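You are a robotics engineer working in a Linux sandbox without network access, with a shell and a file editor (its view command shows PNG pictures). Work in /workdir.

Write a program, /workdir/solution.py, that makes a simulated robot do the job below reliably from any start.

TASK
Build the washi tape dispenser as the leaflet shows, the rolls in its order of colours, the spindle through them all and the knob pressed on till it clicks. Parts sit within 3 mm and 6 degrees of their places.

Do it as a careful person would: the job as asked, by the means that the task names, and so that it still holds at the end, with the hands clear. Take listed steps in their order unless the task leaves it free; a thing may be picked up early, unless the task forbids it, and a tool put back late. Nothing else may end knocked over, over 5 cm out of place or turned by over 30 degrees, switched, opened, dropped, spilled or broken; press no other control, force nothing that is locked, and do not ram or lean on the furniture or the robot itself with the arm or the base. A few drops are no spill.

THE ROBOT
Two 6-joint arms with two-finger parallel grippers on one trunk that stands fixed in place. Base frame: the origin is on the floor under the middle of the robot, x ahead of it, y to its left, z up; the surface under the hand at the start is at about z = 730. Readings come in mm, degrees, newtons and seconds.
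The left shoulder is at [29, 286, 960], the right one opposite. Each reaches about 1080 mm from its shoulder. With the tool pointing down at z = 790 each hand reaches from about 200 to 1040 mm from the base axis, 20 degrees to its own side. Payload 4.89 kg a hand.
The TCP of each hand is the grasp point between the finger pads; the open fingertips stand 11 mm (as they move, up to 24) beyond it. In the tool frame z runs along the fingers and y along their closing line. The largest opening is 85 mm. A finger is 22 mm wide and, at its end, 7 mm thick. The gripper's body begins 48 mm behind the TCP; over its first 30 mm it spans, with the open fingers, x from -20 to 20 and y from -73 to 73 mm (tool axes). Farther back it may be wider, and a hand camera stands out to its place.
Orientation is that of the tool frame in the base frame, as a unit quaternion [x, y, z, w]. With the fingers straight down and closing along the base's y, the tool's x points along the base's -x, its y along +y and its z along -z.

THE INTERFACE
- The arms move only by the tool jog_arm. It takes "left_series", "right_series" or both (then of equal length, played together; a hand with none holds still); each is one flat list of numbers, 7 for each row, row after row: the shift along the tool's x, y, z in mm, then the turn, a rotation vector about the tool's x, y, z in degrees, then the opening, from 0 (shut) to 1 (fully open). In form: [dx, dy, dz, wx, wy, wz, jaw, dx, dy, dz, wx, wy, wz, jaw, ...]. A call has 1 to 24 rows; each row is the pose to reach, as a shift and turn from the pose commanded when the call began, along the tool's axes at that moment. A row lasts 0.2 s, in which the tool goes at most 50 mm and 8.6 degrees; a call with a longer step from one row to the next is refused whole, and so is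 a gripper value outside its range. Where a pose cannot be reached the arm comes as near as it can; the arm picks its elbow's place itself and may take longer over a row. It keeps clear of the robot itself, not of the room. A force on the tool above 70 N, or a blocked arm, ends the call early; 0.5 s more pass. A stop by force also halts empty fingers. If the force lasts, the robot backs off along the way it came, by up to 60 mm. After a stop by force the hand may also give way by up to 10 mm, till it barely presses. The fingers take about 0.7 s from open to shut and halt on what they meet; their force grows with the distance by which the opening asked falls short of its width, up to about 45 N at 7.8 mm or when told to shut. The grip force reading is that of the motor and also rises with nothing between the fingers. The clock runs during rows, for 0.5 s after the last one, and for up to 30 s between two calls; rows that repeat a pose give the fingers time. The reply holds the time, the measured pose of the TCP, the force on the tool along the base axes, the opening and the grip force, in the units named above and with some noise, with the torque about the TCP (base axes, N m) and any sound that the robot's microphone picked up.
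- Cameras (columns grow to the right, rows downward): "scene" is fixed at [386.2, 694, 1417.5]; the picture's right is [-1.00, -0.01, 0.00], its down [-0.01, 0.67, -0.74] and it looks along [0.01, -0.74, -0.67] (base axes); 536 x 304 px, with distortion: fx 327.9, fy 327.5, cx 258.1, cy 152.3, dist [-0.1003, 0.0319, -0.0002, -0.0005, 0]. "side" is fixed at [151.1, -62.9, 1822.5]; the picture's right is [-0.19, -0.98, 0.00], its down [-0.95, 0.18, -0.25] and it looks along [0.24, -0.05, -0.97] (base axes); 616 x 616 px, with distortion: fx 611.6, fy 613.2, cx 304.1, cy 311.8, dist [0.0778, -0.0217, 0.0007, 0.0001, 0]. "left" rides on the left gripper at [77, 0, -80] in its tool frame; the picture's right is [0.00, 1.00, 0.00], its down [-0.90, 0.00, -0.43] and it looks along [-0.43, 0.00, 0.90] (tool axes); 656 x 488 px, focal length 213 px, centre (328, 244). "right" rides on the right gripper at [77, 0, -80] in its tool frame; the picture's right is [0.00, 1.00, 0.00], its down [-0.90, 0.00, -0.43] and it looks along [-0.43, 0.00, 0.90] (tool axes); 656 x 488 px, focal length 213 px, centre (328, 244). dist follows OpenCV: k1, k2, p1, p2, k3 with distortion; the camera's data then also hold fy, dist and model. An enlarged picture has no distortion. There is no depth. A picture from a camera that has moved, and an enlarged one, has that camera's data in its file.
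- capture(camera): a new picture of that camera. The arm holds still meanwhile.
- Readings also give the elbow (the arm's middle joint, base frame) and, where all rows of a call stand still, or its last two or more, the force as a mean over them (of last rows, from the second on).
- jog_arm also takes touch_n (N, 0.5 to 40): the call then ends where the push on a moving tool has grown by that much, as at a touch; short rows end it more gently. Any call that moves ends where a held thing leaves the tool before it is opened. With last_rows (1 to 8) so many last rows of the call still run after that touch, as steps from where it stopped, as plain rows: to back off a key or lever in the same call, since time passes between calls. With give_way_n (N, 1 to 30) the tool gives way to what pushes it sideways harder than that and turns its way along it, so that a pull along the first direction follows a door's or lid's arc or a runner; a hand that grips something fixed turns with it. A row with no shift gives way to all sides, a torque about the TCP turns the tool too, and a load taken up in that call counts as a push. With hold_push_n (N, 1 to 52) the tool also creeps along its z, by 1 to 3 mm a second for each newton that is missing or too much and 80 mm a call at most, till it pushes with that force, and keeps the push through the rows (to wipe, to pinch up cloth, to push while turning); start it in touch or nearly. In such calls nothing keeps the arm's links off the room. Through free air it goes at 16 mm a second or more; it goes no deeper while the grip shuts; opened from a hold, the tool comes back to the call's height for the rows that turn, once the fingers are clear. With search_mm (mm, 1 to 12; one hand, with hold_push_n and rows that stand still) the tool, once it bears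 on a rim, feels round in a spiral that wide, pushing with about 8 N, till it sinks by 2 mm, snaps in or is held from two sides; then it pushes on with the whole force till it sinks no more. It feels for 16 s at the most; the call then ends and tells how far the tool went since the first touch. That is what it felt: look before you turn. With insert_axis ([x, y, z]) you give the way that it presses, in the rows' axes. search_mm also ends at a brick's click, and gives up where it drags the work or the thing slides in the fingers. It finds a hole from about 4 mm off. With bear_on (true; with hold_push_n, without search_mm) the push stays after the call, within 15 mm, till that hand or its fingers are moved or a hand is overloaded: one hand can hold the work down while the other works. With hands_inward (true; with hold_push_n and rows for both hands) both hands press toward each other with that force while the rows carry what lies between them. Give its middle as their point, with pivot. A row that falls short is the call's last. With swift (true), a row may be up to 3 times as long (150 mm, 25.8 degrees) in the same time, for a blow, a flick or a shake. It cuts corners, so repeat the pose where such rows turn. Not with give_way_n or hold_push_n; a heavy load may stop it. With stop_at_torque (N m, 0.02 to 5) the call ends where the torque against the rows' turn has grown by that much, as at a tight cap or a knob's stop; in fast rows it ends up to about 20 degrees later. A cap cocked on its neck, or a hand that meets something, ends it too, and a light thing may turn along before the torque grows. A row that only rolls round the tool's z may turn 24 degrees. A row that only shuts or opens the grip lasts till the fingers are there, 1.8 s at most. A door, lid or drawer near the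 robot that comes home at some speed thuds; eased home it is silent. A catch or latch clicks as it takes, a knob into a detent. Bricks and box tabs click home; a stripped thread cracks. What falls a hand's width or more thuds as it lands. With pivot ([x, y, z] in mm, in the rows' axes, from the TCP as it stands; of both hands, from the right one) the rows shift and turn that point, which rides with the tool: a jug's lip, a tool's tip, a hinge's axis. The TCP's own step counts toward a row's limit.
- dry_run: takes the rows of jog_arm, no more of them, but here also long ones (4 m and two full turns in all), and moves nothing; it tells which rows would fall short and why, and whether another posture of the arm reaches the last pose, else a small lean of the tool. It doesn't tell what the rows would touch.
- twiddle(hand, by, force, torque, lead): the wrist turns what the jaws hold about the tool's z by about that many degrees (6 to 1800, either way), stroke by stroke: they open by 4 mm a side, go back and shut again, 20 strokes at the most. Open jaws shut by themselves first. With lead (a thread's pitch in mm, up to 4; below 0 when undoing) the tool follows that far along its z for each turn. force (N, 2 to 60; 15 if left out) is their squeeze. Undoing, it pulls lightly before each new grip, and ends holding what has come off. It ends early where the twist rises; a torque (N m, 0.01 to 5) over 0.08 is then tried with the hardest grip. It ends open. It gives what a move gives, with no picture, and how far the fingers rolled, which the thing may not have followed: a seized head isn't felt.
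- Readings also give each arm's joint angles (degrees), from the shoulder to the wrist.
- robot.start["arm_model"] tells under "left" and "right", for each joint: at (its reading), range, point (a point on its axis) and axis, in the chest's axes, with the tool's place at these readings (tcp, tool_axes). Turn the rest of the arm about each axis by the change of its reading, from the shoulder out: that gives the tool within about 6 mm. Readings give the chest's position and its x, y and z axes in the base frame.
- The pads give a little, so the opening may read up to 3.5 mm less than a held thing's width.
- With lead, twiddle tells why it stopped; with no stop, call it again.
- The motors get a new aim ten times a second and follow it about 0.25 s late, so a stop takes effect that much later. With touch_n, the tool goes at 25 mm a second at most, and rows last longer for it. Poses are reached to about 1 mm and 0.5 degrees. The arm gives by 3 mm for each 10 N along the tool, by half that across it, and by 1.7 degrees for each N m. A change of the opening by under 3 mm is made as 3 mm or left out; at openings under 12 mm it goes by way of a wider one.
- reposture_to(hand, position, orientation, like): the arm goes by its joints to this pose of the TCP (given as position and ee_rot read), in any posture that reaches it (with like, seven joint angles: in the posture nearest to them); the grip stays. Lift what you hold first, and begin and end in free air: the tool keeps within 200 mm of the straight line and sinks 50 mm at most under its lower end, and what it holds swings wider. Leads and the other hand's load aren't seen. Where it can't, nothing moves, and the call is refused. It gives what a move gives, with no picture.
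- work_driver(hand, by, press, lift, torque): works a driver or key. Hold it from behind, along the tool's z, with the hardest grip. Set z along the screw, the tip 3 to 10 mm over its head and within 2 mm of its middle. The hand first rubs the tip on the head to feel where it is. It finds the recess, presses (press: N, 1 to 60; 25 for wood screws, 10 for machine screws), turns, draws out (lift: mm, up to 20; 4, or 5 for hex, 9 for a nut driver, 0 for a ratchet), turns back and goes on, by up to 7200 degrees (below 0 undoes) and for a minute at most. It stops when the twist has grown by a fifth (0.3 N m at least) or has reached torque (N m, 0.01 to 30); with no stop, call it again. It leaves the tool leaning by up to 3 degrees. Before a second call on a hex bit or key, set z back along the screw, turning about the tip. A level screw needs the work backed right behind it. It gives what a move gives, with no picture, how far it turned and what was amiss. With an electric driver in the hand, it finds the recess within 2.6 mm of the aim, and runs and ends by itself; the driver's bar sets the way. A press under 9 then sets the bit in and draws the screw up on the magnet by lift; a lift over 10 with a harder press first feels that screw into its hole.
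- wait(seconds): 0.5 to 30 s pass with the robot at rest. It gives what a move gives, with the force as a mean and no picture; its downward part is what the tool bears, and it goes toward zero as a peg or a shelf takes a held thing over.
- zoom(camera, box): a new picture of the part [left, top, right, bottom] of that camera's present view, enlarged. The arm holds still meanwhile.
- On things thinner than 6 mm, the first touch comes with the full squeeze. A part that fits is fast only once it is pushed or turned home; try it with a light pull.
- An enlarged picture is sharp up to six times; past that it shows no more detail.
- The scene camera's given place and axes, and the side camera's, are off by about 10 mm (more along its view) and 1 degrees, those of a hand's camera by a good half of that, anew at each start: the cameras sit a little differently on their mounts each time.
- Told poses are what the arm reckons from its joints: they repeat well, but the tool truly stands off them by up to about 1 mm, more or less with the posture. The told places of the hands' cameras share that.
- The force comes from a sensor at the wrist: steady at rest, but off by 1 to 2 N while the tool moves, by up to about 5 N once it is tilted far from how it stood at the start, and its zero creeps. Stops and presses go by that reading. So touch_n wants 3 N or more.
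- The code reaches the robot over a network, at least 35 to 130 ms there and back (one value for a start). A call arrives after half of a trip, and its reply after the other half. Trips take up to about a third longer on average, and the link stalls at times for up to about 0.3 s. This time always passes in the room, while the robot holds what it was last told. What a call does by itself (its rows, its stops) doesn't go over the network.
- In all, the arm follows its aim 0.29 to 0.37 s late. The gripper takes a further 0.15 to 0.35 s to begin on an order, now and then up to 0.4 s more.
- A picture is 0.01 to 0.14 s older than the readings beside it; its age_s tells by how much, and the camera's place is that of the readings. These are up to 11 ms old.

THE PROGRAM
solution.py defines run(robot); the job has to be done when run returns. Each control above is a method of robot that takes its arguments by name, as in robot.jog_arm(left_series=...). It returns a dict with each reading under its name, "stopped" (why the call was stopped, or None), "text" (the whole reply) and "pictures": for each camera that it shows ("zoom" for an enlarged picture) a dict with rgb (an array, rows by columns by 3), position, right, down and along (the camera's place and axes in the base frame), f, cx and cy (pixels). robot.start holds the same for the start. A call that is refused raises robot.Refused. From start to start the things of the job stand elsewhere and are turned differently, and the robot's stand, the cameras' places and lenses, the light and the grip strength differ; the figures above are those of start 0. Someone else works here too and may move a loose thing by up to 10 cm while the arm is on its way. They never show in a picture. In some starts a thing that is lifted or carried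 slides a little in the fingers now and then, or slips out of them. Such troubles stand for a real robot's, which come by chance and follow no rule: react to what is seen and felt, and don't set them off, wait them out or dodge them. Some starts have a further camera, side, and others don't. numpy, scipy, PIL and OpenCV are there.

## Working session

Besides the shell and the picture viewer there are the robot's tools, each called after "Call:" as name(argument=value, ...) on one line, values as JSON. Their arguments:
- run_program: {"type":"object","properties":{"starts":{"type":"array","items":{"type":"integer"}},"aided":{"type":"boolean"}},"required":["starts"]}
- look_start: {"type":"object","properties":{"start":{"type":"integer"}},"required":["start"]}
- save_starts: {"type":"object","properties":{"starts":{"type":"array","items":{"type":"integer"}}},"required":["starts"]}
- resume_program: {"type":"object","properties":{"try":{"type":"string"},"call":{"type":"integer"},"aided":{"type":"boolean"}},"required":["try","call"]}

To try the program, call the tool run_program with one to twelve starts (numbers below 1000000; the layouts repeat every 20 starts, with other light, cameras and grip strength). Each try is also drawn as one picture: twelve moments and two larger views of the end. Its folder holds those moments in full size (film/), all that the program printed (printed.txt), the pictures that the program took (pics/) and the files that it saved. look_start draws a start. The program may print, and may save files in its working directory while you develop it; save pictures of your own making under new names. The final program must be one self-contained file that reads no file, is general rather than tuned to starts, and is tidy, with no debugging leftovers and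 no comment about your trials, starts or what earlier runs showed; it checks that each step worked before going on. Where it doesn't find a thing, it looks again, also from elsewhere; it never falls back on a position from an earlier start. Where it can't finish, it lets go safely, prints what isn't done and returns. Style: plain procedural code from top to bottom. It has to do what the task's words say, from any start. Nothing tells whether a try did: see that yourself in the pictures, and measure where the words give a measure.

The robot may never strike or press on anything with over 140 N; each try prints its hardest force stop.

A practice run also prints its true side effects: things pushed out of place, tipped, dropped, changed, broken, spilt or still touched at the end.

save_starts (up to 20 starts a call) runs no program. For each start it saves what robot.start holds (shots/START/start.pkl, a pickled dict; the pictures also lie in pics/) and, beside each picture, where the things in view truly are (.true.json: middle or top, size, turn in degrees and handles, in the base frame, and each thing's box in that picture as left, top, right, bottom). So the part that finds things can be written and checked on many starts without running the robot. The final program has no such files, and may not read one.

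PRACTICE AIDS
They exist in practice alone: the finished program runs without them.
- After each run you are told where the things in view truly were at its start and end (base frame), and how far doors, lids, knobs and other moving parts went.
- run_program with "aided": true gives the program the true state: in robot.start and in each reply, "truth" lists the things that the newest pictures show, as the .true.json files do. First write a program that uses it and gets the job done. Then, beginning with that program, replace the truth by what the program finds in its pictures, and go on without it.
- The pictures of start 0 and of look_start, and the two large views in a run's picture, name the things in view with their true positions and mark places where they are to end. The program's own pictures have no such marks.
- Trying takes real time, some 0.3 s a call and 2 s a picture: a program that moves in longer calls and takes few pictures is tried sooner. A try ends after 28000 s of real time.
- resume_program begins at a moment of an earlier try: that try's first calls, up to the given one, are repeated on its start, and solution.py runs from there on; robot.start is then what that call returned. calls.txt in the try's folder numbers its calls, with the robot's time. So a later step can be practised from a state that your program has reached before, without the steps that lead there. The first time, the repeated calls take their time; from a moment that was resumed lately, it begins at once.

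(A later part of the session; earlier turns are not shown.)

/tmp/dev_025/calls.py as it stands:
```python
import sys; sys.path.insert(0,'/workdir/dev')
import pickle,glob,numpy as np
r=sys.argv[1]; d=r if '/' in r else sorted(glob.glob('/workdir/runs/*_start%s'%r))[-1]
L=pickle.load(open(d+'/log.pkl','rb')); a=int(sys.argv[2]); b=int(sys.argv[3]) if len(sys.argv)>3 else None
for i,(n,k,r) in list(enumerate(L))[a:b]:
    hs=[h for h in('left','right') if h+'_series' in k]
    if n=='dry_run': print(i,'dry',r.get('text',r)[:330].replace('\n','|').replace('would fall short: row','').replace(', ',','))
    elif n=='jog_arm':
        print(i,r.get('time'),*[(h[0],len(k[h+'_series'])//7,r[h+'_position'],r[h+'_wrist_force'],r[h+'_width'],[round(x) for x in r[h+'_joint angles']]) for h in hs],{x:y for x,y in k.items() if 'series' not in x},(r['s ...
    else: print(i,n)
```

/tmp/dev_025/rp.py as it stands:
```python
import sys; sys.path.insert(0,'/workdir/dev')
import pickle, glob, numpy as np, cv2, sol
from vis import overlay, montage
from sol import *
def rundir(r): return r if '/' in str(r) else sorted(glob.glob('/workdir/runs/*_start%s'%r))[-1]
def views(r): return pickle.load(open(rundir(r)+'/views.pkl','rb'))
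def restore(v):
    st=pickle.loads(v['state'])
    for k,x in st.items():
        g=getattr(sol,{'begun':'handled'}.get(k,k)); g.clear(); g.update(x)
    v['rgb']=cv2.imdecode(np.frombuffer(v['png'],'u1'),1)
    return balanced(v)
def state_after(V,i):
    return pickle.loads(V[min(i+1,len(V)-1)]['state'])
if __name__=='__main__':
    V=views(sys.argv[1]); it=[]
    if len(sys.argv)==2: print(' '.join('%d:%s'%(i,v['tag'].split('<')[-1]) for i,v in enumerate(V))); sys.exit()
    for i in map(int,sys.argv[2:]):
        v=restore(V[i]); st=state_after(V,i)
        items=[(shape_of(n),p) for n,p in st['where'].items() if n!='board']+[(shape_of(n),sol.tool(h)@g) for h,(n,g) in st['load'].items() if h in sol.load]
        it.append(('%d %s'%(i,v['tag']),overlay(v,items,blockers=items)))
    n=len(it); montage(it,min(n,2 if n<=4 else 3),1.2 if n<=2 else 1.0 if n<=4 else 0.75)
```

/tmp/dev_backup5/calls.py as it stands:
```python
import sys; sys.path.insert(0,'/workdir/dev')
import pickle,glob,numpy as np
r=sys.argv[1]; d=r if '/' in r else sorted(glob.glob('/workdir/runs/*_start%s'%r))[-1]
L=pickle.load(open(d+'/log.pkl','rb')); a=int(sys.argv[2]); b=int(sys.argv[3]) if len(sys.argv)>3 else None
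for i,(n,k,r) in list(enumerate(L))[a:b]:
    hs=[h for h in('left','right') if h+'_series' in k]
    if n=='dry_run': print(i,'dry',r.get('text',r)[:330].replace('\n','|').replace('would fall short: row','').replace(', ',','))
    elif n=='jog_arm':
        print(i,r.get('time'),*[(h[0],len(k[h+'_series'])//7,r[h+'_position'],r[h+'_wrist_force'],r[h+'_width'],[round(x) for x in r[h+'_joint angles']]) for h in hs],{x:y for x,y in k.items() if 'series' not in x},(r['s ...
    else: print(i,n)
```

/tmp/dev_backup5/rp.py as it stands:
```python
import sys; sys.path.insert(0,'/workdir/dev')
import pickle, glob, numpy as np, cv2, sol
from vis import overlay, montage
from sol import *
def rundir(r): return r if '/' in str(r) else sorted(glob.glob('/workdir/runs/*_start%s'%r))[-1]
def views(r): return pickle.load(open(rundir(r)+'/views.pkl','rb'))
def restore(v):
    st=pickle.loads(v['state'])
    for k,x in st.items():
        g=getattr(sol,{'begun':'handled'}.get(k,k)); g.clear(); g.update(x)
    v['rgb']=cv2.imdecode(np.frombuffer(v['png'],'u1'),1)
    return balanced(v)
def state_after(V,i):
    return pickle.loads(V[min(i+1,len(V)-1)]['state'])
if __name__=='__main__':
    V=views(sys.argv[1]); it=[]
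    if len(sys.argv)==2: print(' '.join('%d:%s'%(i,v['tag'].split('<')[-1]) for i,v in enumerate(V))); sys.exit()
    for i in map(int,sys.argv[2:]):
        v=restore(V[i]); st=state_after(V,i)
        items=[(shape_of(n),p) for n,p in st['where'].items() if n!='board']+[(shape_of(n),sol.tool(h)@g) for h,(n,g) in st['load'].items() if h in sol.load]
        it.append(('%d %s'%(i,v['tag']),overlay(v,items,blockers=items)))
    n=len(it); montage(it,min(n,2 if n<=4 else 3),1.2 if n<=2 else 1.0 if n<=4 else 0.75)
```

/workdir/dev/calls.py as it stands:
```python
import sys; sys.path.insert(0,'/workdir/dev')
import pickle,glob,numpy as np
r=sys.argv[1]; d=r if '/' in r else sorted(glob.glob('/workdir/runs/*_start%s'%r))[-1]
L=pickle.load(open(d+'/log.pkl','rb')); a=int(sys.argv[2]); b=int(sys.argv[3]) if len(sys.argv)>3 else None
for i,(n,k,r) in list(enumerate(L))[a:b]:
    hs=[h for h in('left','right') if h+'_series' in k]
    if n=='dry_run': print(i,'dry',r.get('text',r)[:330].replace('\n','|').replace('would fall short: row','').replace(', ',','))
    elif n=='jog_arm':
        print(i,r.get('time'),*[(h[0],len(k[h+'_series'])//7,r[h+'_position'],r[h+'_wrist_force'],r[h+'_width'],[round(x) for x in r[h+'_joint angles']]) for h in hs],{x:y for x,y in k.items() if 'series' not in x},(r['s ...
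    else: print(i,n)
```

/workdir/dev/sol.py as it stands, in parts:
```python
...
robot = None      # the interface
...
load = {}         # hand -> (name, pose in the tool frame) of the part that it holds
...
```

```bash
cd /workdir; cut -c1-210 runs/033_start84/trace.txt | head -230
```

```text
cal right 4 True [464.5 -20.4 738.    0.    0.    0. ] [-4.8  5.8 -1.4 -0.1 -0.2  0. ]
cal left 4 True [465.7 -20.2 738.    0.    0.    0. ] [ 0.1  1.1 -0.3  0.5 -0.2 -0. ]
  survey spindle 0.72 [592. -13. 760.]
  survey rail 0.58 [578. 347. 745.]
  survey bar 0.9 [524. 219. 745.]
  survey left cheek 0.67 [471. 199. 771.]
  survey right cheek 0.85 [390. 200. 771.]
  survey pink 0.33 [ 351. -391.  746.]
  survey orange 0.48 [ 484. -187.  745.]
  survey yellow 0.46 [ 383. -216.  745.]
  survey green 0.28 [ 612. -186.  746.]
  survey teal 0.5 [316.  32. 743.]
  survey blue 0.31 [ 575. -361.  746.]
  survey purple 0.43 [ 316. -317.  745.]
  survey knob 0.68 [594. 150. 746.]
  confirm left cheek 0.79 [470.5 199.7 771.3] tilt 0 [ 0.5 -0.3  5.3] t92 v13 c50
  hover left cheek 0.93 [470.3 199.9 771.3] tilt 0 [ 0.3 -0.1  5.3] t95 v14 c53
  took left cheek left 8.0 [ 0.1 -0.2 -0.  -0.1  0.2 -0.2] tilt 0
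  held left cheek 0.80 [ 0.1  0.4 -0.1] [ 0.2 -0.2 28.4] [ 0.1 -0.  28.5]
  base [-0.1  0.5  0.3 -0.  -0.   0. ] 0.88
  lower left cheek 0 [ 0.1 -0.2  8.4] [-0.3  0.2 -0.4]
   >> call 66 ['the left tool went since the first touch: [-2.0, -0.8, 0.3]', 'stopped in row 2 (left hand): it sank and bears again, or is held from two sides; the commanded pose is now the measured one']
  searched left cheek [-1.5 -1.2  0.1] [-0.1  0.6  1. ]
  confirm left cheek 0.88 [464.6  57.  779.7] tilt 2 [ 0.6 -0.   5.7] t126 v16 c71
  seated? left cheek [[-1.0, 0.2, 0.4]] 1.7
  confirm right cheek 0.91 [390.2 199.9 771.4] tilt 0 [ 0.2 -0.1  5.4] t128 v17 c74
  hover right cheek 0.95 [390.3 200.  771.1] tilt 0 [ 0.3 -0.   5.1] t133 v18 c77
  took right cheek left 8.0 [-0.2 -0.2  0.1 -0.3  0.2 -0. ] tilt 0
  held right cheek 0.82 [-0.   0.3 -0.1] [-0.6 -0.2 28.4] [-0.2 -0.  28.6]
  base [-0.4  0.1  0.2  0.  -0.   0.1] 0.76
  lower right cheek 0 [-0.   0.1  0.1] [0.3 0.6 0.2]
  confirm right cheek 0.92 [465.  -96.5 779.3] tilt 0 [ 1.  -0.5  5.3] t158 v20 c94
  seated? right cheek [[-0.4, 0.2, 0.1]] 0.3
  confirm pink 0.92 [ 350.3 -391.3  746.5] tilt 1 [-0.7 -0.3  1.5] t164 v21 c99
  hover pink 0.92 [ 350.2 -391.3  746.2] tilt 1 [-0.8 -0.3  1.2] t167 v22 c102
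  took pink right 41.7 [ 0.1  0.  -0.  -0.1  0.2 -0.1] tilt 16
  held pink 0.86 [ 0.  -0.6  0. ] [-0.5 -1.  19. ] [ 0.1  0.  17.7]
  meet [0.7 0.4 0.8] [ 0.2 -0.4  0. ]
  held pink 0.80 [0.  0.8 0. ] [-0.4  0.  15. ] [ 1.3  0.4 13.6]
  base [-1.   0.2  0.4 -0.  -0.   0.1] 0.61
  lower pink 0 [ 0.2 -0.2 -1.8] [-0.3  0.6  0.3]
  confirm pink 0.57 [464.7  37.7 777.6] tilt 90 [ 0.7 -0.3 -1.4] t214 v26 c132
  seated? pink [[0.0, 0.3, 0.0]] 0.6
  confirm orange 0.91 [ 482.4 -185.5  745.3] tilt 0 [-0.6 -0.5  0.3] t222 v27 c137
  hover orange 0.89 [ 482.4 -185.5  745.9] tilt 0 [-0.6 -0.5  0.9] t225 v28 c140
  took orange right 41.7 [-0.2  0.1  0.1 -0.   0.  -0.1] tilt 0
  held orange 0.89 [ 0.1 -0.4  0. ] [-1.3 -1.  17.6] [-0.2  0.  16.6]
  meet [-0.   0.3  1. ] [ 0.5  0.1 -0. ]
  held orange 0.88 [-0.  1. -0.] [ 0.5 -0.1 14.8] [ 1.6 -0.2 13.4]
  base [-1.   0.7  0.2 -0.  -0.   0.1] 0.70
  lower orange 0 [-0.2  0.3 -1.8] [-0.2 -0.3  0.3]
  confirm orange 0.72 [465.1  19.  777.5] tilt 90 [ 0.1  0.  -1.5] t272 v32 c170
  seated? orange [[0.5, 0.3, 0.0]] 0.3
  confirm yellow 0.79 [ 381.4 -214.4  747.2] tilt 0 [-0.6 -0.4  2.2] t280 v33 c175
  hover yellow 0.85 [ 381.4 -214.5  746.6] tilt 0 [-0.6 -0.5  1.6] t283 v34 c178
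  took yellow right 41.1 [ 0.4  0.1 -0.   0.1  0.2 -0.1] tilt 0
  held yellow 0.87 [ 0.  -0.2  0. ] [-0.5 -0.7 17.9] [ 0.4  0.  16.5]
  meet [-0.1  0.6  0.5] [ 0.5  0.1 -0. ]
  held yellow 0.89 [-0.   0.7  0.1] [ 1.2  0.2 14.7] [ 2.4 -0.4 13.3]
  base [-0.8  0.3  0.3  0.  -0.   0. ] 0.81
  lower yellow 0 [ 0.   0.  -1.2] [-0.6  0.2 -0.8]
  confirm yellow 0.65 [464.9  -0.6 778. ] tilt 90 [-0.1 -0.6 -1. ] t329 v38 c208
  seated? yellow [[0.1, 0.3, 0.0]] 0.3
  confirm green 0.91 [ 610.1 -186.5  746.6] tilt 0 [-0.9 -0.5  1.6] t337 v39 c213
  hover green 0.87 [ 610.1 -186.5  746.1] tilt 0 [-0.9 -0.5  1.1] t340 v40 c216
  took green right 41.7 [ 0.1  0.1 -0.3  0.1  0.  -0.1] tilt 0
  held green 0.83 [ 0.1 -0.8 -0. ] [-0.9 -0.7 17.8] [ 0.1  0.  16.2]
  meet [0.4 0.1 0.8] [ 0.5 -0.1  0. ]
  held green 0.82 [ 0.   0.7 -0. ] [ 0.2 -0.2 15.3] [ 1.8  0.2 13.6]
  base [-1.2  0.5  0.3 -0.  -0.   0. ] 0.80
  lower green 0 [ 0.1 -0.1 -1.8] [ 0.1  0.3 -0.7]
  confirm green 0.56 [464.8 -20.  777.4] tilt 90 [-0.2 -1.  -1.6] t386 v44 c246
  seated? green [[0.3, -0.1, 0.0]] 0.2
  confirm teal 0.85 [314.8  31.6 742.9] tilt 15 [-0.2 -0.4 -0.1] t395 v45 c251
  hover teal 0.85 [314.6  31.5 742.7] tilt 15 [-0.4 -0.5 -0.3] t399 v46 c254
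  took teal right 41.7 [ 0.   0.1  0.3 -0.   0.  -0. ] tilt 15
  held teal 0.88 [ 0.1 -1.4 -0. ] [-0.9 -0.9 17.1] [ 0.  -0.  16.8]
  meet [0.2 0.5 0.7] [ 0.8 -0.5  0. ]
  held teal 0.87 [ 0.   0.7 -0. ] [ 0.4  0.4 14.4] [ 1.7  0.  13.4]
  base [-0.8  0.4  0.3 -0.  -0.   0.1] 0.85
  lower teal 0 [ 0.1  0.  -1.6] [ 0.6  0.1 -0.7]
  confirm teal 0.71 [465.2 -39.1 777.8] tilt 90 [ 0.2 -0.1 -1.2] t446 v50 c284
  seated? teal [[0.3, 0.1, 0.0]] 0.1
  confirm blue 0.97 [ 573.4 -360.2  745.6] tilt 0 [-0.6 -0.2  0.6] t453 v51 c289
  hover blue 0.93 [ 573.4 -360.2  745.6] tilt 0 [-0.6 -0.2  0.6] t456 v52 c292
  took blue right 42.0 [-0.3 -0.5  0.5 -0.   0.2  0.3] tilt 0
  held blue 0.90 [ 0.  -0.4 -0. ] [-1.3 -0.8 18. ] [-0.3  0.  17. ]
  meet [-0.2  0.2  0.7] [ 0.3 -0.5  0. ]
  held blue 0.88 [ 0.   0.9 -0. ] [-0.5 -0.  15.2] [ 1.4 -0.  13.8]
  base [-1.   0.1  0.5 -0.  -0.   0.1] 0.82
  lower blue 0 [-0.2  0.1 -2.2] [-0.5 -0.2  0.2]
  confirm blue 0.69 [464.9 -58.6 777.3] tilt 90 [-0.1 -0.6 -1.7] t502 v56 c322
  seated? blue [[0.1, 0.2, 0.0]] 0.4
  confirm purple 0.85 [ 312.1 -317.1  744.5] tilt 0 [-1.9 -0.1  1.5] t510 v57 c327
  hover purple 0.93 [ 313.7 -317.2  743.3] tilt 15 [-0.3 -0.2  0.3] t513 v58 c330
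  took purple right 41.7 [-0.2 -0.2  0.2 -0.4 -0.1  0.1] tilt 13
  held purple 0.92 [-0.  -1.2 -0. ] [-1.2 -0.7 17.6] [-0.2  0.  16.7]
  meet [0.7 0.3 0.6] [ 0.3 -0.3  0. ]
  held purple 0.83 [0.  0.8 0. ] [-0.3  0.4 15.2] [ 1.7  0.2 13.5]
  base [-0.7 -0.2  0.2 -0.   0.   0.1] 0.80
  lower purple 0 [-0.   0.1 -2.1] [-0.4  0.  -0.8]
  confirm purple 0.53 [465.  -78.  777.1] tilt 90 [ 0.  -1.  -1.9] t560 v62 c360
  seated? purple [[-0.2, 0.4, 0.0]] 0.3
  review {'left cheek': 0.47, 'right cheek': 0.03, 'pink': 0.51, 'orange': 0.61, 'yellow': 0.5, 'green': 0.59, 'teal': 0.73, 'blue': 0.71, 'purple': 0.58}
  confirm right cheek 0.00 [464.3 -96.7 779.6] tilt 17 [ 0.3 -0.7  5.6] t576 v64 c370
  confirm right cheek 0.84 [ 572.9 -190.9  743.1] tilt 90 [-3.1  4.1  1.1] t586 v66 c378
  seated? right cheek [[105.4, -97.9, 0.0]] 93.0
  hover right cheek 0.79 [ 573.1 -191.1  742.2] tilt 90 [-2.9  3.9  0.2] t596 v67 c384
  seated? right cheek [[105.5, -98.1, 0.0]] 92.8
  took right cheek right 55.9 [-0.5 -0.  -0.4 -0.   0.1 -0.1] tilt 1
  held right cheek 0.79 [ 0.1  0.5 -0.1] [-36.4   0.3  17.6] [-36.5   0.   16.9]
  meet [0.7 0.  0.2] [0.1 0.1 0.6]
  held right cheek 0.80 [0.3 0.1 0.1] [-0.4 -0.1 28.4] [ 0.2 -0.7 28.4]
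  base [-0.5 -0.2  0.2 -0.  -0.   0.1] 0.78
  lower right cheek 0 [-0.1 -0.6 11.1] [ 0.1 -1.6  1.4]
   >> call 410 ['the left tool went since the first touch: [-0.1, 0.7, -10.8]', 'stopped in row 2 (left hand): it sank and bears again, or is held from two sides; the commanded pose is now the measured one']
  searched right cheek [-0.2  0.2  0.1] [ 0.2  0.8 -0.6]
  confirm right cheek 0.95 [465.4 -96.5 779.3] tilt 0 [ 0.4 -0.5  5.3] t658 v71 c415
  seated? right cheek [[-0.0, 0.4, 0.1]] 0.4
  review {'left cheek': 0.07, 'right cheek': 0.93, 'pink': 0.46, 'orange': 0.59, 'yellow': 0.51, 'green': 0.56, 'teal': 0.57, 'blue': 0.41, 'purple': 0.22}
  confirm left cheek 0.01 [465.   59.2 779. ] tilt 16 [1.  3.2 5. ] t672 v73 c425
  confirm left cheek 0.58 [559.   63.2 777.3] tilt 20 [ 2.  -1.8 -0.7] t678 v75 c431
  seated? left cheek [[93.8, 7.2, 0.0]] 19.6
  hover left cheek 0.64 [555.7  64.4 783.4] tilt 17 [-1.3 -0.6  5.4] t683 v76 c434
  seated? left cheek [[90.6, 8.3, 4.2]] 16.8
  took left cheek left 8.0 [-0.5  0.1 -0.  -0.1  0.   0.3] tilt 17
  held left cheek 0.66 [-0.1 -0.7  0.1] [ 0.  -0.  28.1] [-0.5 -0.  28.5]
  base [-0.5  0.8  0.1 -0.   0.   0. ] 0.87
  lower left cheek 0 [ 0.1  0.6 11.5] [ 0.4 -0.4 -1.1]
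   >> call 447 ['the left tool went since the first touch: [2.2, -2.0, -7.8]', 'stopped in row 2 (left hand): it sank and bears again, or is held from two sides; the commanded pose is now the measured one']
  searched left cheek [ 2.2 -1.5  3.6] [0.4 0.5 0. ]
  held left cheek 0.69 [ 0.  -0.  -0.1] [ 0.3 -0.1 28. ] [ 0.  -0.  28.1]
  base [-0.5 -0.   0.1  0.  -0.   0.1] 0.79
  lower left cheek 0.6 [-0.8 -0.2 11.8] [0.1 0.7 1.1]
   >> call 454 ['the left tool went since the first touch: [2.3, -1.7, -7.8]', 'stopped in row 2 (left hand): it sank and bears again, or is held from two sides; the commanded pose is now the measured one']
  searched left cheek [ 1.5 -1.8  3.6] [-0.6  0.4  0.2]
  held left cheek 0.70 [0.1 0.1 0. ] [ 0.1 -0.  27.7] [ 0.3 -0.1 28. ]
  base [-0.2  0.   0.2 -0.   0.  -0.1] 0.81
  lower left cheek -0.6 [-0.4 -0.1 12.1] [-0.3  0.9  2. ]
   >> call 461 ['the left tool went since the first touch: [-0.7, -0.1, 0.0]']
  searched left cheek [-1.2 -0.1 11.7] [-2.5  2.7  8.9]
  held left cheek 0.67 [-0.1  0.  -0. ] [ 0.7 -0.2 27.6] [ 0.1 -0.  27.7]
  base [-0.  -0.2  0.2 -0.   0.   0. ] 0.82
  lower left cheek 1.2 [-0.4 -0.4 12.2] [1.  1.  0.7]
   >> call 468 ['the left tool went since the first touch: [0.1, -1.5, -7.7]', 'stopped in row 2 (left hand): it sank and bears again, or is held from two sides; the commanded pose is now the measured one']
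  searched left cheek [ 0.2 -1.6  3.8] [ 0.  -0.4  0. ]
  held left cheek 0.70 [ 0.  -0.1 -0.1] [ 0.2 -0.3 27.6] [ 0.7 -0.2 27.6]
  base [ 0.2 -0.4  0.2 -0.  -0.   0.1] 0.80
  lower left cheek -1.2 [ 0.3 -0.1 17.2] [-0.2  0.2 -1.2]
  held left cheek 0.68 [0.  0.  0.1] [ 0.3 -0.2 27.6] [ 0.2 -0.3 27.6]
  base [ 0.1 -0.2  0.2  0.   0.   0.1] 0.84
  lower left cheek 1.7999999999999998 [ 0.4  0.1 11.7] [0.3 0.4 2. ]
   >> call 480 ['the left tool went since the first touch: [0.2, -2.6, -7.7]', 'stopped in row 2 (left hand): it sank and bears again, or is held from two sides; the commanded pose is now the measured one']
  searched left cheek [ 0.6 -2.2  3.9] [0.  0.8 0.6]
  held left cheek 0.69 [ 0.  -0.   0.1] [ 0.5  0.  27.6] [ 0.3 -0.2 27.6]
  base [ 0.2 -0.   0.  -0.   0.   0.1] 0.79
  lower left cheek -1.7999999999999998 [ 0.2  0.4 17.1] [ 0.   0.3 -1.4]
809 s: the left cheek does not go into its place
  held left cheek 0.67 [-0.1  0.  -0.1] [ 0.3 -0.2 27.8] [ 0.5  0.  27.6]
  base [ 0.3  0.3 -0.  -0.   0.   0. ] 0.79
  lower left cheek 0 [-0.1  0.4 11.8] [-0.7  1.6  1.1]
   >> call 494 ['the left tool went since the first touch: [-0.8, -2.1, -7.9]', 'stopped in row 2 (left hand): it sank and bears again, or is held from two sides; the commanded pose is now the measured one']
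  searched left cheek [-1.4 -1.6  3.8] [-0.4  0.3 -0.2]
  held left cheek 0.68 [ 0.  -0.1  0. ] [-0.  -0.2 27.5] [ 0.3 -0.2 27.8]
  base [ 0.5 -0.2  0.2 -0.  -0.   0.1] 0.76
  lower left cheek 0.6 [-0.3  0.3 12. ] [-0.2  0.6  1.9]
   >> call 501 ['the left tool went since the first touch: [1.7, -2.0, -7.9]', 'stopped in row 2 (left hand): it sank and bears again, or is held from two sides; the commanded pose is now the measured one']
  searched left cheek [ 1.1 -1.4  3.7] [0.3 0.4 0.1]
  held left cheek 0.68 [ 0.1 -0.  -0. ] [ 0.2 -0.1 27.5] [-0.  -0.2 27.5]
  base [ 0.6 -0.6 -0.   0.   0.   0.2] 0.79
  lower left cheek -0.6 [-0.2  0.1 12.4] [0.5 0.2 0.5]
   >> call 508 ['the left tool went since the first touch: [-3.5, 2.8, -0.2]']
  searched left cheek [-4.1  3.1 11.7] [-4.1  3.8  8.7]
  held left cheek 0.65 [-0.1  0.   0. ] [ 0.3 -0.1 27.5] [ 0.2 -0.1 27.5]
  base [ 0.8 -0.2  0.1  0.   0.   0.1] 0.81
  lower left cheek 1.2 [-0.1 -0.2 12.4] [ 0.1  0.4 -0.1]
   >> call 515 ['the left tool went since the first touch: [1.8, -1.4, -7.9]', 'stopped in row 2 (left hand): it sank and bears again, or is held from two sides; the commanded pose is now the measured one']
  searched left cheek [ 1.6 -1.4  3.9] [-0.1  0.7  0.2]
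  held left cheek 0.69 [-0.   0.1  0. ] [ 0.2 -0.1 27.5] [ 0.3 -0.1 27.5]
  base [ 0.9 -0.2 -0.1 -0.   0.   0.1] 0.78
  lower left cheek -1.2 [ 0.5 -0.  17.1] [ 0.1  0.4 -0.9]
  held left cheek 0.70 [ 0. -0. -0.] [ 0.4 -0.2 27.6] [ 0.2 -0.1 27.5]
  base [ 0.7 -0.4  0.  -0.  -0.   0.1] 0.83
  lower left cheek 1.7999999999999998 [-0.5 -0.1 12.1] [-0.4  0.5  0.2]
   >> call 527 ['the left tool went since the first touch: [1.1, -2.5, -8.0]', 'stopped in row 2 (left hand): it sank and bears again, or is held from two sides; the commanded pose is now the measured one']
  searched left cheek [ 0.3 -2.5  3.6] [-0.4  1.   0.3]
  held left cheek 0.69 [0. 0. 0.] [ 0.3 -0.1 27.9] [ 0.4 -0.2 27.6]
  base [ 0.7 -0.2 -0.  -0.  -0.   0.1] 0.78
  lower left cheek -1.7999999999999998 [ 0.3 -0.2 17. ] [ 0.1  0.4 -0.4]
919 s: the left cheek does not go into its place
  confirm left cheek 0.83 [446.  119.6 771.5] tilt 0 [ 0.  -0.4  4.5] t930 v91 c541
  seated? left cheek [[-21.3, 63.5, 0.0]] 0.1
  hover left cheek 0.83 [445.9 119.8 771.6] tilt 0 [-0.1 -0.2  4.6] t932 v92 c544
  seated? left cheek [[-21.4, 63.7, 0.0]] 0.2
  took left cheek left 8.0 [ 0.2  0.2  0.2  0.2 -0.2 -0. ] tilt 0
  held left cheek 0.65 [-0.  -0.7 -0.1] [ 0.2 -0.2 28.3] [ 0.2  0.  28.7]
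  base [ 0.6 -0.   0.1 -0.  -0.   0.1] 0.76
  lower left cheek 0 [ 0.1  0.3 11.1] [0.1 0.6 0.9]
all(build_in(name) for name in names if shares[name] < (0.6 if kind(name) == 'rail' else 0.3)):
               ~~~~~~~~^^^^^^
  File "solution.py", line 1755, in build_in
    outcome = attempt(advance, name)
  File "solution.py", line 1733, in attempt
    return step(*arguments)
  File "solution.py", line 1726, in advance
    FITTERS[kind(name)](hand)
    ~~~~~~~~~~~~~~~~~~~^^^^^^
  File "solution.py", line 1496, in fit_cheek
    lower_in(hand, [0], 35, 10)
    ~~~~~~~~^^^^^^^^^^^^^^^^^^^
  File "solution.py", line 1483, in lower_in
    play({hand: [aim[hand]] * 2}, hold_push_n=8, search_mm=3, insert_axis=list(-aim[hand][2, :3]))
    ~~~~^^^^^^^^^^^^^^^^^^^^^^^^^^^^^^^^^^^^^^^^^^^^^^^^^^^^^^^^^^^^^^^^^^^^^^^^^^^^^^^^^^^^^^^^^^
  File "solution.py", line 359, in play
    reading.update(robot.jog_arm(**series, **options))
                   ~~~~~~~~~~~~~^^^^^^^^^^^^^^^^^^^^^
  File "solution.py", line 1815, in call
    if rep.get('time', 0) - s.start['time'] > 1900 or 'the hardest at' in text: raise SystemError('watchdog ' + text[-300:])
                                                                                ^^^^^^^^^^^^^^^^^^^^^^^^^^^^^^^^^^^^^^^^^^^^
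SystemError: watchdog st position: [-0.0, -0.0, 960.0]
chest axes: [[1.0, 0.0, 0.0001], [0.0, 1.0, 0.0], [-0.0001, 0.0, 1.0]]
stops so far: 1, the hardest at 70 N
stopped in row 2 (left hand): the force on the tool passed its limit at 70 N (the readings are from after the stop); the commanded pose is now the measured one
```

```bash
cd /workdir; python3 dev/rp.py runs/033_start84 56 60 61 62 63 64 66 70 71 72 73 75 77 78 79 | tail -20; python3 dev/calls.py runs/033_start84 345 372 | cut -c1-200
```

```text
345 537.5 ('r', 1, [472.9, -168.7, 831.8], [-0.7, -1.1, 3.4], 55.9, [-7, 31, 0, 111, 89, 46, -47]) {} 
346 538.9 ('r', 3, [499.6, -210.7, 856.0], [-0.6, -0.9, 3.5], 55.9, [-11, 30, 0, 106, 81, 50, -50]) {} 
347 dry every row is in reach
348 542.2 ('r', 12, [420.2, -380.7, 929.8], [-0.3, 0.3, 0.0], 55.9, [-16, -14, 0, 135, 121, 90, -16]) {} 
349 dry every row is in reach
350 544.6 ('l', 7, [464.8, -79.2, 847.9], [-0.1, -0.3, -1.2], 41.1, [39, 30, 0, 97, 127, 90, -51]) {} 
351 zoom
352 547.3 ('l', 1, [464.5, -78.2, 849.6], [-0.2, 0.3, -0.5], 41.1, [39, 30, 0, 97, 128, 89, -52]) {} 
353 550.3 ('l', 11, [464.6, -78.1, 818.0], [-0.4, -0.2, -0.8], 41.1, [38, 33, 0, 98, 132, 89, -52]) {'touch_n': 4.0} 
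354 551.9 ('l', 4, [465.6, -78.2, 809.4], [0.0, -0.2, -0.4], 41.1, [38, 34, 0, 99, 133, 89, -52]) {'touch_n': 4.0} 
355 554.4 ('l', 7, [464.8, -77.8, 792.3], [-0.4, 0.0, -0.8], 41.1, [38, 35, 0, 99, 135, 89, -52]) {'touch_n': 4.0} stopped in row 7 (left hand): the force on the tool changed by as much
356 555.7 ('l', 1, [464.7, -77.9, 792.4], [-0.4, 0.4, -0.8], 50.3, [39, 35, 0, 99, 135, 90, -51]) {} 
357 557.7 ('l', 6, [464.6, -77.6, 847.7], [0.4, 0.0, -0.9], 50.3, [39, 30, 0, 98, 128, 90, -51]) {} 
358 dry every row is in reach
359 559.5 ('l', 4, [465.3, -125.7, 897.5], [0.1, 0.8, -0.7], 50.3, [42, 31, 0, 87, 118, 90, -48]) {} 
360 zoom
361 dry every row is in reach
362 564.2 ('l', 15, [418.2, 409.9, 929.4], [-0.3, 0.2, -0.7], 50.3, [-20, -14, 0, 135, 121, 90, -20]) {} 
363 dry every row is in reach
364 567.8 ('r', 13, [498.6, 13.0, 898.0], [-0.1, 0.5, 0.7], 55.9, [32, 24, 0, 98, 122, 90, -13]) {} 
365 zoom
366 dry every row is in reach
367 571.4 ('r', 12, [419.6, -379.6, 930.6], [-0.2, 0.3, 0.4], 55.9, [-16, -14, 0, 134, 121, 90, -16]) {} 
368 dry every row is in reach
369 575.6 ('l', 16, [499.2, -129.8, 899.7], [-0.9, -0.1, -0.4], 50.3, [40, 34, 0, 82, 116, 90, -5]) {} 
370 zoom
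371 dry every row is in reach
```

View /tmp/a.png

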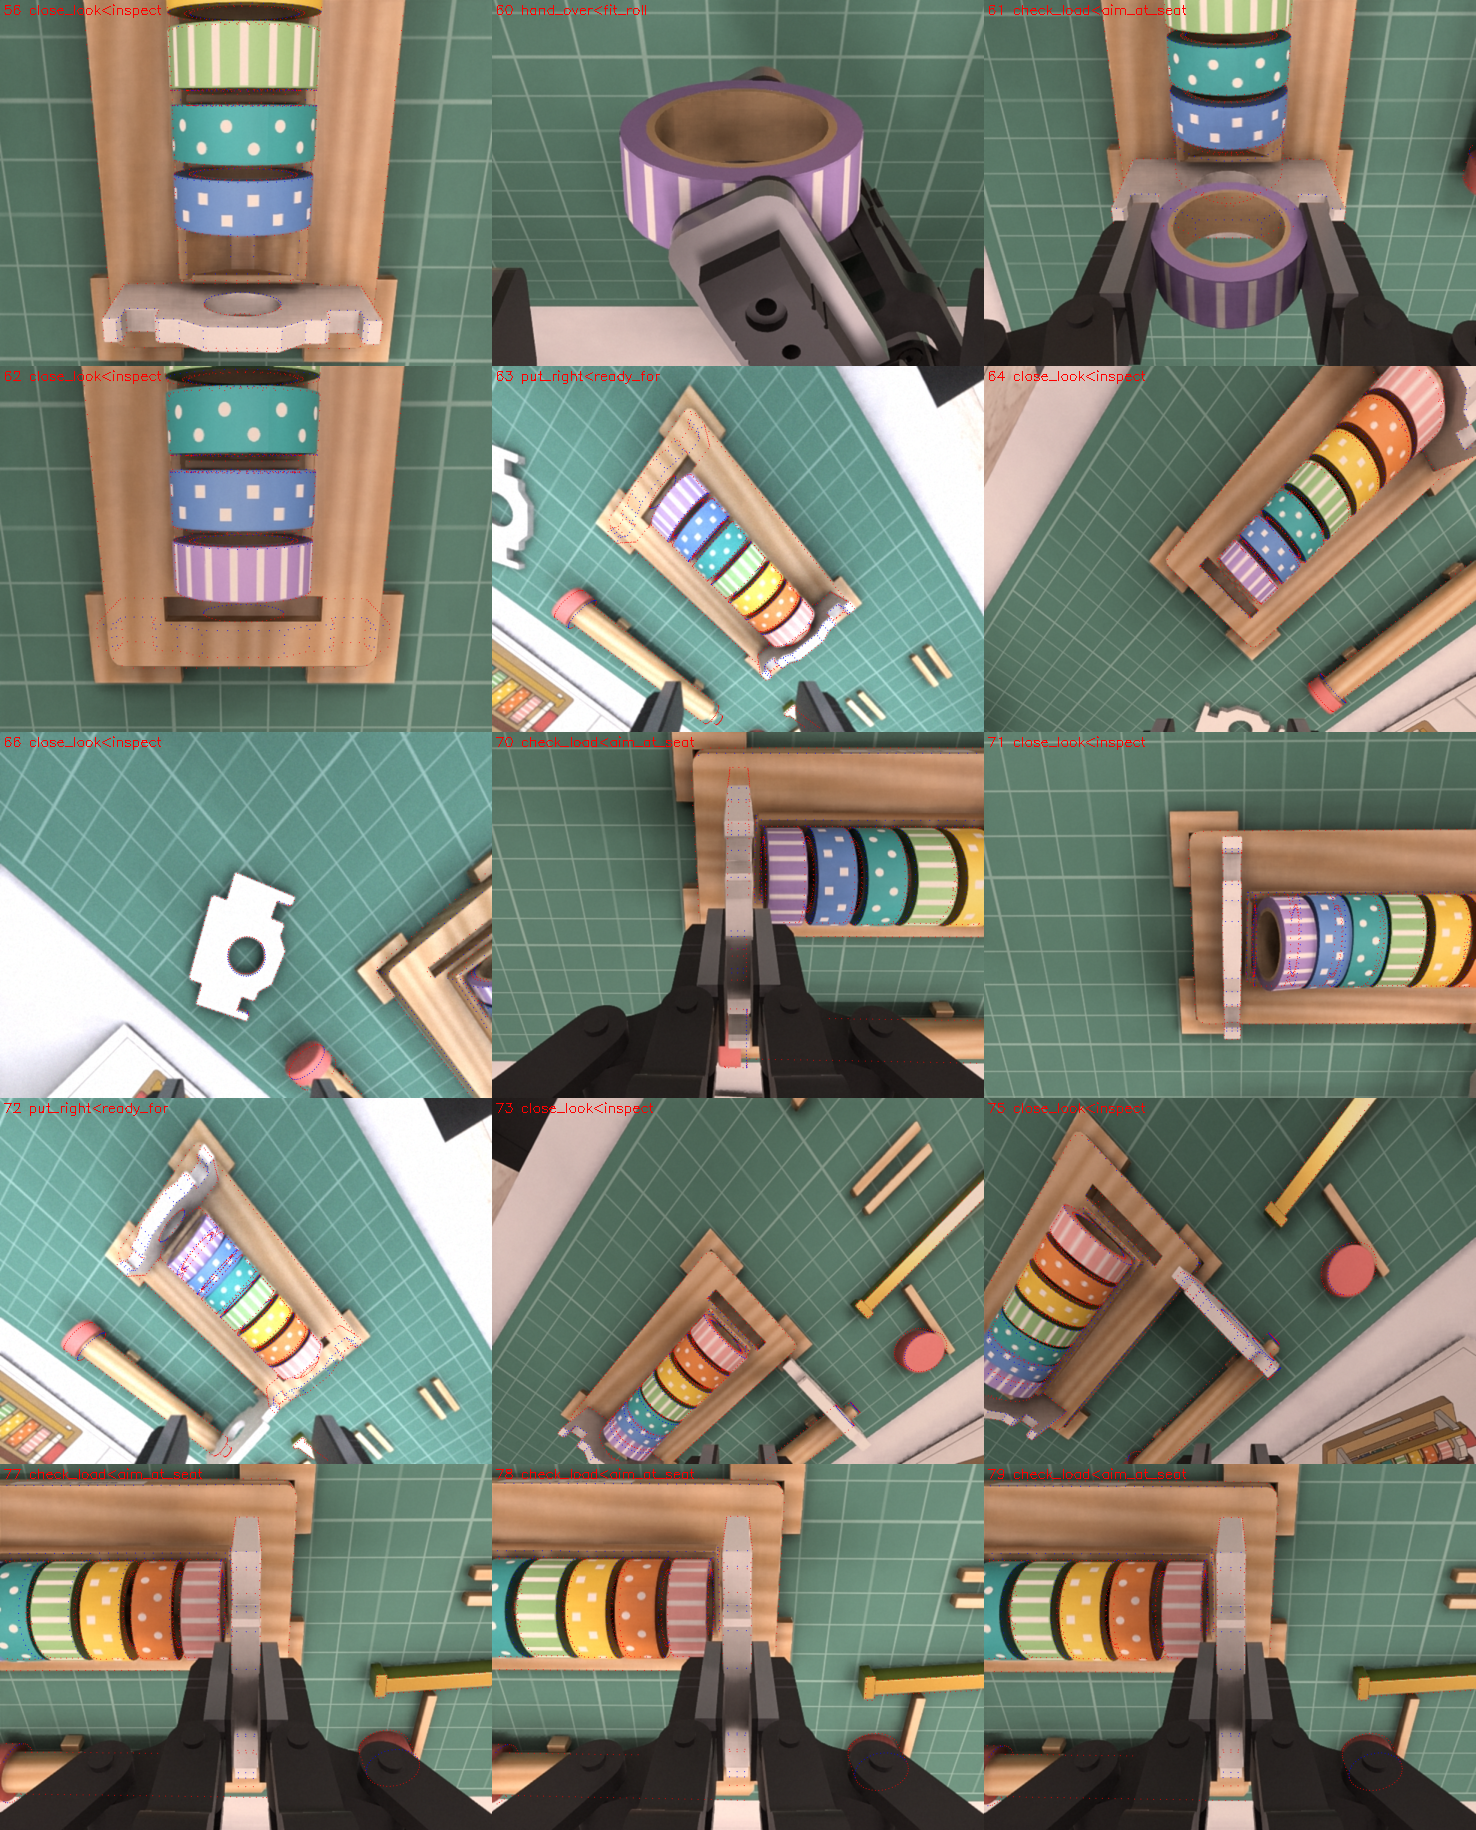

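```bash
cd /workdir; python3 - <<'E'
import pickle
L=pickle.load(open('runs/033_start84/log.pkl','rb'))
def show(i):
    n,kw,rep=L[i]
    if n!='jog_arm': print(i,n); return
    o={k:v for k,v in kw.items() if not k.endswith('series')}
    h='left' if 'left_series' in kw else 'right'
    print(i,rep['time'],h,rep[h+'_position'],rep[h+'_wrist_force'],rep[h+'_torque'],rep[h+'_width'],o,[l[:110] for l in rep['text'].split('\n') if not l.startswith(('left_','right_','chest','time')) and 'joints allow' not in l])
for i in list(range(314,321))+list(range(352,358))+list(range(404,422))+list(range(550,len(L))): show(i)
for i,(n,kw,rep) in enumerate(L):
    if 'truth' in rep and n in('zoom','capture') and i>340 and i<445:
        print(i,[(t['centre']) for t in rep['truth'] if 'cheek' in t['name']])
E
```

```text
314 490.2 left [464.5, -58.3, 849.4] [-0.3, -0.7, -1.3] [0.1, -0.03, 0.0] 41.7 {} []
315 493.2 left [464.8, -58.4, 818.5] [-0.9, 0.4, -0.3] [-0.06, -0.12, 0.02] 41.7 {'touch_n': 4.0} []
316 494.8 left [464.8, -58.3, 808.1] [-0.2, 0.1, -0.5] [-0.03, -0.03, 0.03] 41.7 {'touch_n': 4.0} []
317 497.0 left [464.7, -58.2, 792.5] [-0.5, -0.2, 0.2] [0.01, -0.07, 0.02] 41.7 {'touch_n': 4.0} ['stopped in row 6 (left hand): the force on the tool changed by as much as was asked; the commanded pose now li']
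318 498.6 left [464.7, -58.2, 792.4] [-0.7, 0.1, 0.0] [-0.02, -0.09, 0.02] 50.8 {} []
319 500.6 left [464.6, -58.1, 847.3] [-0.6, 0.3, -0.3] [-0.05, -0.08, -0.01] 50.8 {} []
320 dry_run
352 547.3 left [464.5, -78.2, 849.6] [-0.2, 0.3, -0.5] [-0.05, -0.01, 0.01] 41.1 {} []
353 550.3 left [464.6, -78.1, 818.0] [-0.4, -0.2, -0.8] [0.01, -0.06, 0.04] 41.1 {'touch_n': 4.0} []
354 551.9 left [465.6, -78.2, 809.4] [0.0, -0.2, -0.4] [0.02, 0.0, 0.01] 41.1 {'touch_n': 4.0} []
355 554.4 left [464.8, -77.8, 792.3] [-0.4, 0.0, -0.8] [-0.04, -0.02, 0.04] 41.1 {'touch_n': 4.0} ['stopped in row 7 (left hand): the force on the tool changed by as much as was asked; the commanded pose now li']
356 555.7 left [464.7, -77.9, 792.4] [-0.4, 0.4, -0.8] [-0.08, -0.06, 0.04] 50.3 {} []
357 557.7 left [464.6, -77.6, 847.7] [0.4, 0.0, -0.9] [-0.02, 0.07, 0.01] 50.3 {} []
404 629.4 left [465.3, -96.4, 842.9] [-0.4, 0.5, -0.2] [-0.07, -0.06, 0.02] 8.0 {} []
405 zoom
406 632.2 left [465.6, -96.4, 842.8] [-0.6, 0.6, -0.7] [-0.09, -0.06, 0.03] 8.0 {} []
407 633.9 left [465.1, -97.1, 831.6] [0.2, -0.1, -0.6] [-0.01, 0.04, 0.04] 8.0 {'touch_n': 4.0} []
408 635.5 left [465.0, -97.2, 821.6] [-0.1, 0.4, -0.2] [-0.06, 0.02, 0.0] 8.0 {'touch_n': 4.0} []
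409 637.0 left [465.0, -97.6, 818.7] [0.1, -1.6, 1.4] [0.07, 0.0, 0.03] 8.0 {'touch_n': 4.0} ['stopped in row 4 (left hand): the force on the tool changed by as much as was asked; the commanded pose now li']
410 652.8 left [464.9, -96.8, 807.7] [0.2, 0.8, -0.6] [-0.13, 0.02, 0.02] 8.0 {'hold_push_n': 8, 'search_mm': 3, 'insert_axis': [np.float64(-0.00042973726954229595), np.float64(-0.00633355396740302), np.float64(0.9999798505070094)]} ['the left tool went since the first touch: [-0.1, 0.7, -10.8]', 'stopped in row 2 (left hand): it sank and bears again, or is held from two sides; the commanded pose is now th']
411 654.2 left [464.6, -97.4, 807.9] [-0.2, -1.2, -0.3] [-0.09, 0.02, 0.03] 18.0 {} []
412 655.7 left [464.7, -96.6, 842.5] [-0.6, 0.1, -1.1] [-0.03, -0.07, 0.0] 18.0 {} []
413 dry_run
414 657.5 left [512.4, -95.9, 899.0] [-0.8, 0.4, -1.0] [-0.07, -0.08, 0.01] 18.0 {} []
415 zoom
416 dry_run
417 661.7 left [419.5, 409.0, 930.1] [0.3, 0.8, -0.7] [-0.14, 0.04, 0.0] 18.0 {} []
418 dry_run
419 665.3 right [497.4, 13.7, 899.3] [-0.2, 0.1, 0.1] [-0.02, -0.01, 0.01] 60.9 {} []
420 zoom
421 dry_run
550 dry_run
551 941.8 left [466.4, 56.0, 842.6] [0.0, 0.3, -0.3] [-0.05, 0.01, 0.01] 8.0 {} []
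552 zoom
553 944.4 left [466.4, 56.3, 842.5] [-0.1, 0.8, -0.4] [-0.11, -0.03, 0.01] 8.0 {} []
554 946.0 left [466.8, 56.9, 830.9] [-0.5, -0.2, -0.7] [0.01, -0.09, 0.02] 8.0 {'touch_n': 4.0} []
555 947.5 left [467.3, 56.7, 822.2] [-0.2, -0.4, -0.4] [0.05, -0.02, 0.0] 8.0 {'touch_n': 4.0} []
556 948.9 left [466.8, 56.8, 818.5] [0.1, 0.6, 0.9] [-0.08, -0.04, 0.02] 8.0 {'touch_n': 4.0} ['stopped in row 4 (left hand): the force on the tool changed by as much as was asked; the commanded pose now li']
557 955.0 left [469.7, 54.9, 819.3] [-1.6, 2.2, 6.1] [-0.01, 0.11, -0.03] 8.0 {'hold_push_n': 8, 'search_mm': 3, 'insert_axis': [np.float64(-0.01320659638786527), np.float64(0.00020998723282957565), np.float64(0.9999127670538117)]} ['the left tool went since the first touch: [3.1, -2.0, 0.8]', 'stops so far: 1, the hardest at 70 N', 'stopped in row 2 (left hand): the force on the tool passed its limit at 70 N (the readings are from after the ']
342 [[464.0, 57.0, 774.0], [464.0, -96.0, 774.0]]
351 [[464.0, 57.0, 774.0], [464.0, -96.0, 774.0]]
360 [[464.0, 56.0, 774.0], [576.0, -195.0, 742.0]]
365 [[464.0, 56.0, 774.0], [576.0, -195.0, 742.0]]
370 [[464.0, 56.0, 774.0], [576.0, -195.0, 742.0]]
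373 [[464.0, 56.0, 774.0], [576.0, -195.0, 742.0]]
378 [[464.0, 56.0, 774.0], [576.0, -195.0, 742.0]]
384 [[464.0, 56.0, 774.0], [576.0, -195.0, 742.0]]
392 [[464.0, 56.0, 774.0], [466.0, -157.0, 848.0]]
396 [[464.0, 56.0, 774.0], [466.0, -157.0, 848.0]]
405 [[464.0, 56.0, 774.0], [465.0, -96.0, 810.0]]
415 [[557.0, 65.0, 778.0], [465.0, -96.0, 774.0]]
420 [[557.0, 65.0, 778.0], [465.0, -96.0, 774.0]]
425 [[557.0, 65.0, 778.0], [465.0, -96.0, 774.0]]
428 [[557.0, 65.0, 778.0], [465.0, -96.0, 774.0]]
431 [[557.0, 65.0, 778.0], [465.0, -96.0, 774.0]]
434 [[557.0, 65.0, 778.0], [465.0, -96.0, 774.0]]
442 [[465.0, 56.0, 810.0], [465.0, -96.0, 774.0]]
```

```bash
cd /workdir; grep -l "no longer where" runs/0[23]*/printed.txt runs/0[23]*/trace.txt 2>/dev/null | while read f; do echo "$f: $(grep 'no longer where' $f | tr '\n' ';')"; done | grep -v "printed.txt: $" | sort -u | cut -c1-200; echo; grep -H "review" runs/0[23]*/trace.txt | grep -E "cheek': 0\.[012]" | cut -c1-150
```

```text
runs/020_start32/printed.txt: 394 s: the teal is no longer where it was;
runs/020_start32/trace.txt: 394 s: the teal is no longer where it was;
runs/020_start34/printed.txt: 344 s: the green is no longer where it was;
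runs/020_start34/trace.txt: 344 s: the green is no longer where it was;
runs/020_start39/printed.txt: 400 s: the teal is no longer where it was;
runs/020_start39/trace.txt: 400 s: the teal is no longer where it was;
runs/021_start4/printed.txt: 855 s: the bar is no longer where it was;877 s: the bar is no longer where it was;
runs/021_start4/trace.txt: 855 s: the bar is no longer where it was;877 s: the bar is no longer where it was;
runs/022_start2/printed.txt: 765 s: the bar is no longer where it was;778 s: the bar is no longer where it was;
runs/022_start2/trace.txt: 765 s: the bar is no longer where it was;778 s: the bar is no longer where it was;
runs/024_start3/printed.txt: 945 s: the bar is no longer where it was;958 s: the bar is no longer where it was;
runs/024_start3/trace.txt: 945 s: the bar is no longer where it was;958 s: the bar is no longer where it was;
runs/025_start40/printed.txt: 560 s: the spindle is no longer where it was;
runs/025_start40/trace.txt: 560 s: the spindle is no longer where it was;
runs/025_start43/printed.txt: 114 s: the left cheek is no longer where it was;137 s: the left cheek is no longer where it was;
runs/025_start43/trace.txt: 114 s: the left cheek is no longer where it was;137 s: the left cheek is no longer where it was;
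runs/026_start66/printed.txt: 390 s: the teal is no longer where it was;
runs/026_start66/trace.txt: 390 s: the teal is no longer where it was;
runs/026_start67/printed.txt: 512 s: the purple is no longer where it was;
runs/026_start67/trace.txt: 512 s: the purple is no longer where it was;
runs/026_start69/printed.txt: 217 s: the orange is no longer where it was;
runs/026_start69/trace.txt: 217 s: the orange is no longer where it was;
runs/027_start12/printed.txt: 743 s: the rail is no longer where it was;
runs/027_start12/trace.txt: 743 s: the rail is no longer where it was;
runs/027_start19/printed.txt: 764 s: the rail is no longer where it was;
runs/027_start19/trace.txt: 764 s: the rail is no longer where it was;
runs/028_start19/printed.txt: 357 s: the yellow is no longer where it was;
runs/028_start19/trace.txt: 357 s: the yellow is no longer where it was;
runs/028_start6/printed.txt: 513 s: the yellow is no longer where it was;520 s: the yellow is no longer where it was;578 s: the yellow is no longer where it was;584 s: the yellow is no longer where it
runs/028_start6/trace.txt: 513 s: the yellow is no longer where it was;520 s: the yellow is no longer where it was;578 s: the yellow is no longer where it was;584 s: the yellow is no longer where it w
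runs/031_start8/printed.txt: 217 s: the orange is no longer where it was;
runs/031_start8/trace.txt: 217 s: the orange is no longer where it was;
runs/032_start82/printed.txt: 730 s: the bar is no longer where it was;
runs/032_start84/printed.txt: 352 s: the yellow is no longer where it was;
runs/032_start86/printed.txt: 318 s: the green is no longer where it was;
runs/032_start93/printed.txt: 506 s: the purple is no longer where it was;

runs/033_start84/trace.txt:  review {'left cheek': 0.47, 'right cheek': 0.03, 'pink': 0.51, 'orange': 0.61, 'yellow': 0.5, 'green': 0.59, 'teal': 0.73
runs/033_start84/trace.txt:  review {'left cheek': 0.07, 'right cheek': 0.93, 'pink': 0.46, 'orange': 0.59, 'yellow': 0.51, 'green': 0.56, 'teal': 0.5
```

```bash
cd /workdir; cat > solution.py <<'E'
def run(robot):
    print('\n'.join(l[:260] for l in robot.start['text'].split('\n') if 'joint' not in l and 'elbow' not in l and 'chest' not in l))
E
```

```text
(no output)
```

Call:
resume_program(try="032_start84", call=210)

```text
start 84: the program ran to its end; ended at 340 s after 0 calls; force stops 0; side effects: none; picture: runs/034_start84/film.png
truly, at the start (base frame, mm): white cheek middle [470.0, 200.0, 766.0], turned 0.0 degrees; white cheek middle [390.0, 200.0, 766.0], turned 0.0 degrees; pink washi roll middle [351.0, -391.0, 745.0], turned 80.0 degrees; orange washi roll middle [483.0, -185.0, 745.0], turned 97.0 degrees; yellow washi roll middle [382.0, -214.0, 745.0], turned 41.0 degrees; green washi roll middle [611.0, -186.0, 745.0], turned -13.0 degrees; teal washi roll middle [315.0, 32.0, 743.0], turned -17.0 degrees; blue washi roll middle [574.0, -360.0, 745.0], turned -158.0 degrees; purple washi roll middle [314.0, -317.0, 743.0], turned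 -40.0 degrees; wooden spindle middle [595.0, -16.0, 756.0], turned -49.0 degrees; gold front bar middle [524.0, 219.0, 744.0], turned 95.0 degrees; wooden back rail middle [577.0, 347.0, 746.0], turned 93.0 degrees; red end knob middle [595.0, 149.0, 746.0], turned 174.0 degrees; shut purple tin middle [600.0, 480.0, 740.0], turned -78.0 degrees; shut green tin middle [707.0, 475.0, 740.0], turned -85.0 degrees; dispenser base middle [465.0, -20.0, 752.0], turned -90.0 degrees
truly, at the end (base frame, mm): white cheek middle [465.0, 57.0, 774.0], turned 90.0 degrees; white cheek middle [465.0, -97.0, 774.0], turned 90.0 degrees; pink washi roll middle [465.0, 38.0, 779.0], turned 0.0 degrees; orange washi roll middle [465.0, 19.0, 779.0], turned 0.0 degrees; yellow washi roll middle [382.0, -214.0, 745.0], turned 41.0 degrees; green washi roll middle [611.0, -186.0, 745.0], turned -13.0 degrees; teal washi roll middle [315.0, 32.0, 743.0], turned -17.0 degrees; blue washi roll middle [574.0, -360.0, 745.0], turned -158.0 degrees; purple washi roll middle [314.0, -317.0, 743.0], turned -40.0 degrees; wooden spindle middle [595.0, -16.0, 756.0], turned -49.0 degrees; gold front bar middle [524.0, 219.0, 744.0], turned 95.0 degrees; wooden back rail middle [577.0, 347.0, 746.0], turned 93.0 degrees; red end knob middle [595.0, 149.0, 746.0], turned 174.0 degrees; dispenser base middle [465.0, -20.0, 752.0], turned -90.0 degrees; green project board middle [485.0, -20.0, 738.0], turned -90.0 degrees; red ribbon reel middle [600.0, -520.0, 739.0], turned -90.0 degrees
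time: 339.8
left_position: [465.1, 18.5, 846.5]
left_ee_rot: [0.708, 0.706, -0.014, 0.012]
left_wrist_force: [-0.1, 0.6, -0.8]
left_torque: [-0.12, 0.0, 0.01]
left_width: 50.3
left_finger_force: 0.1
right_position: [420.0, -379.7, 930.1]
right_ee_rot: [0.0, 1.0, -0.001, 0.0]
right_wrist_force: [-0.6, 0.1, 0.9]
right_torque: [-0.01, -0.08, 0.0]
right_width: 55.9
right_finger_force: 0.1
```

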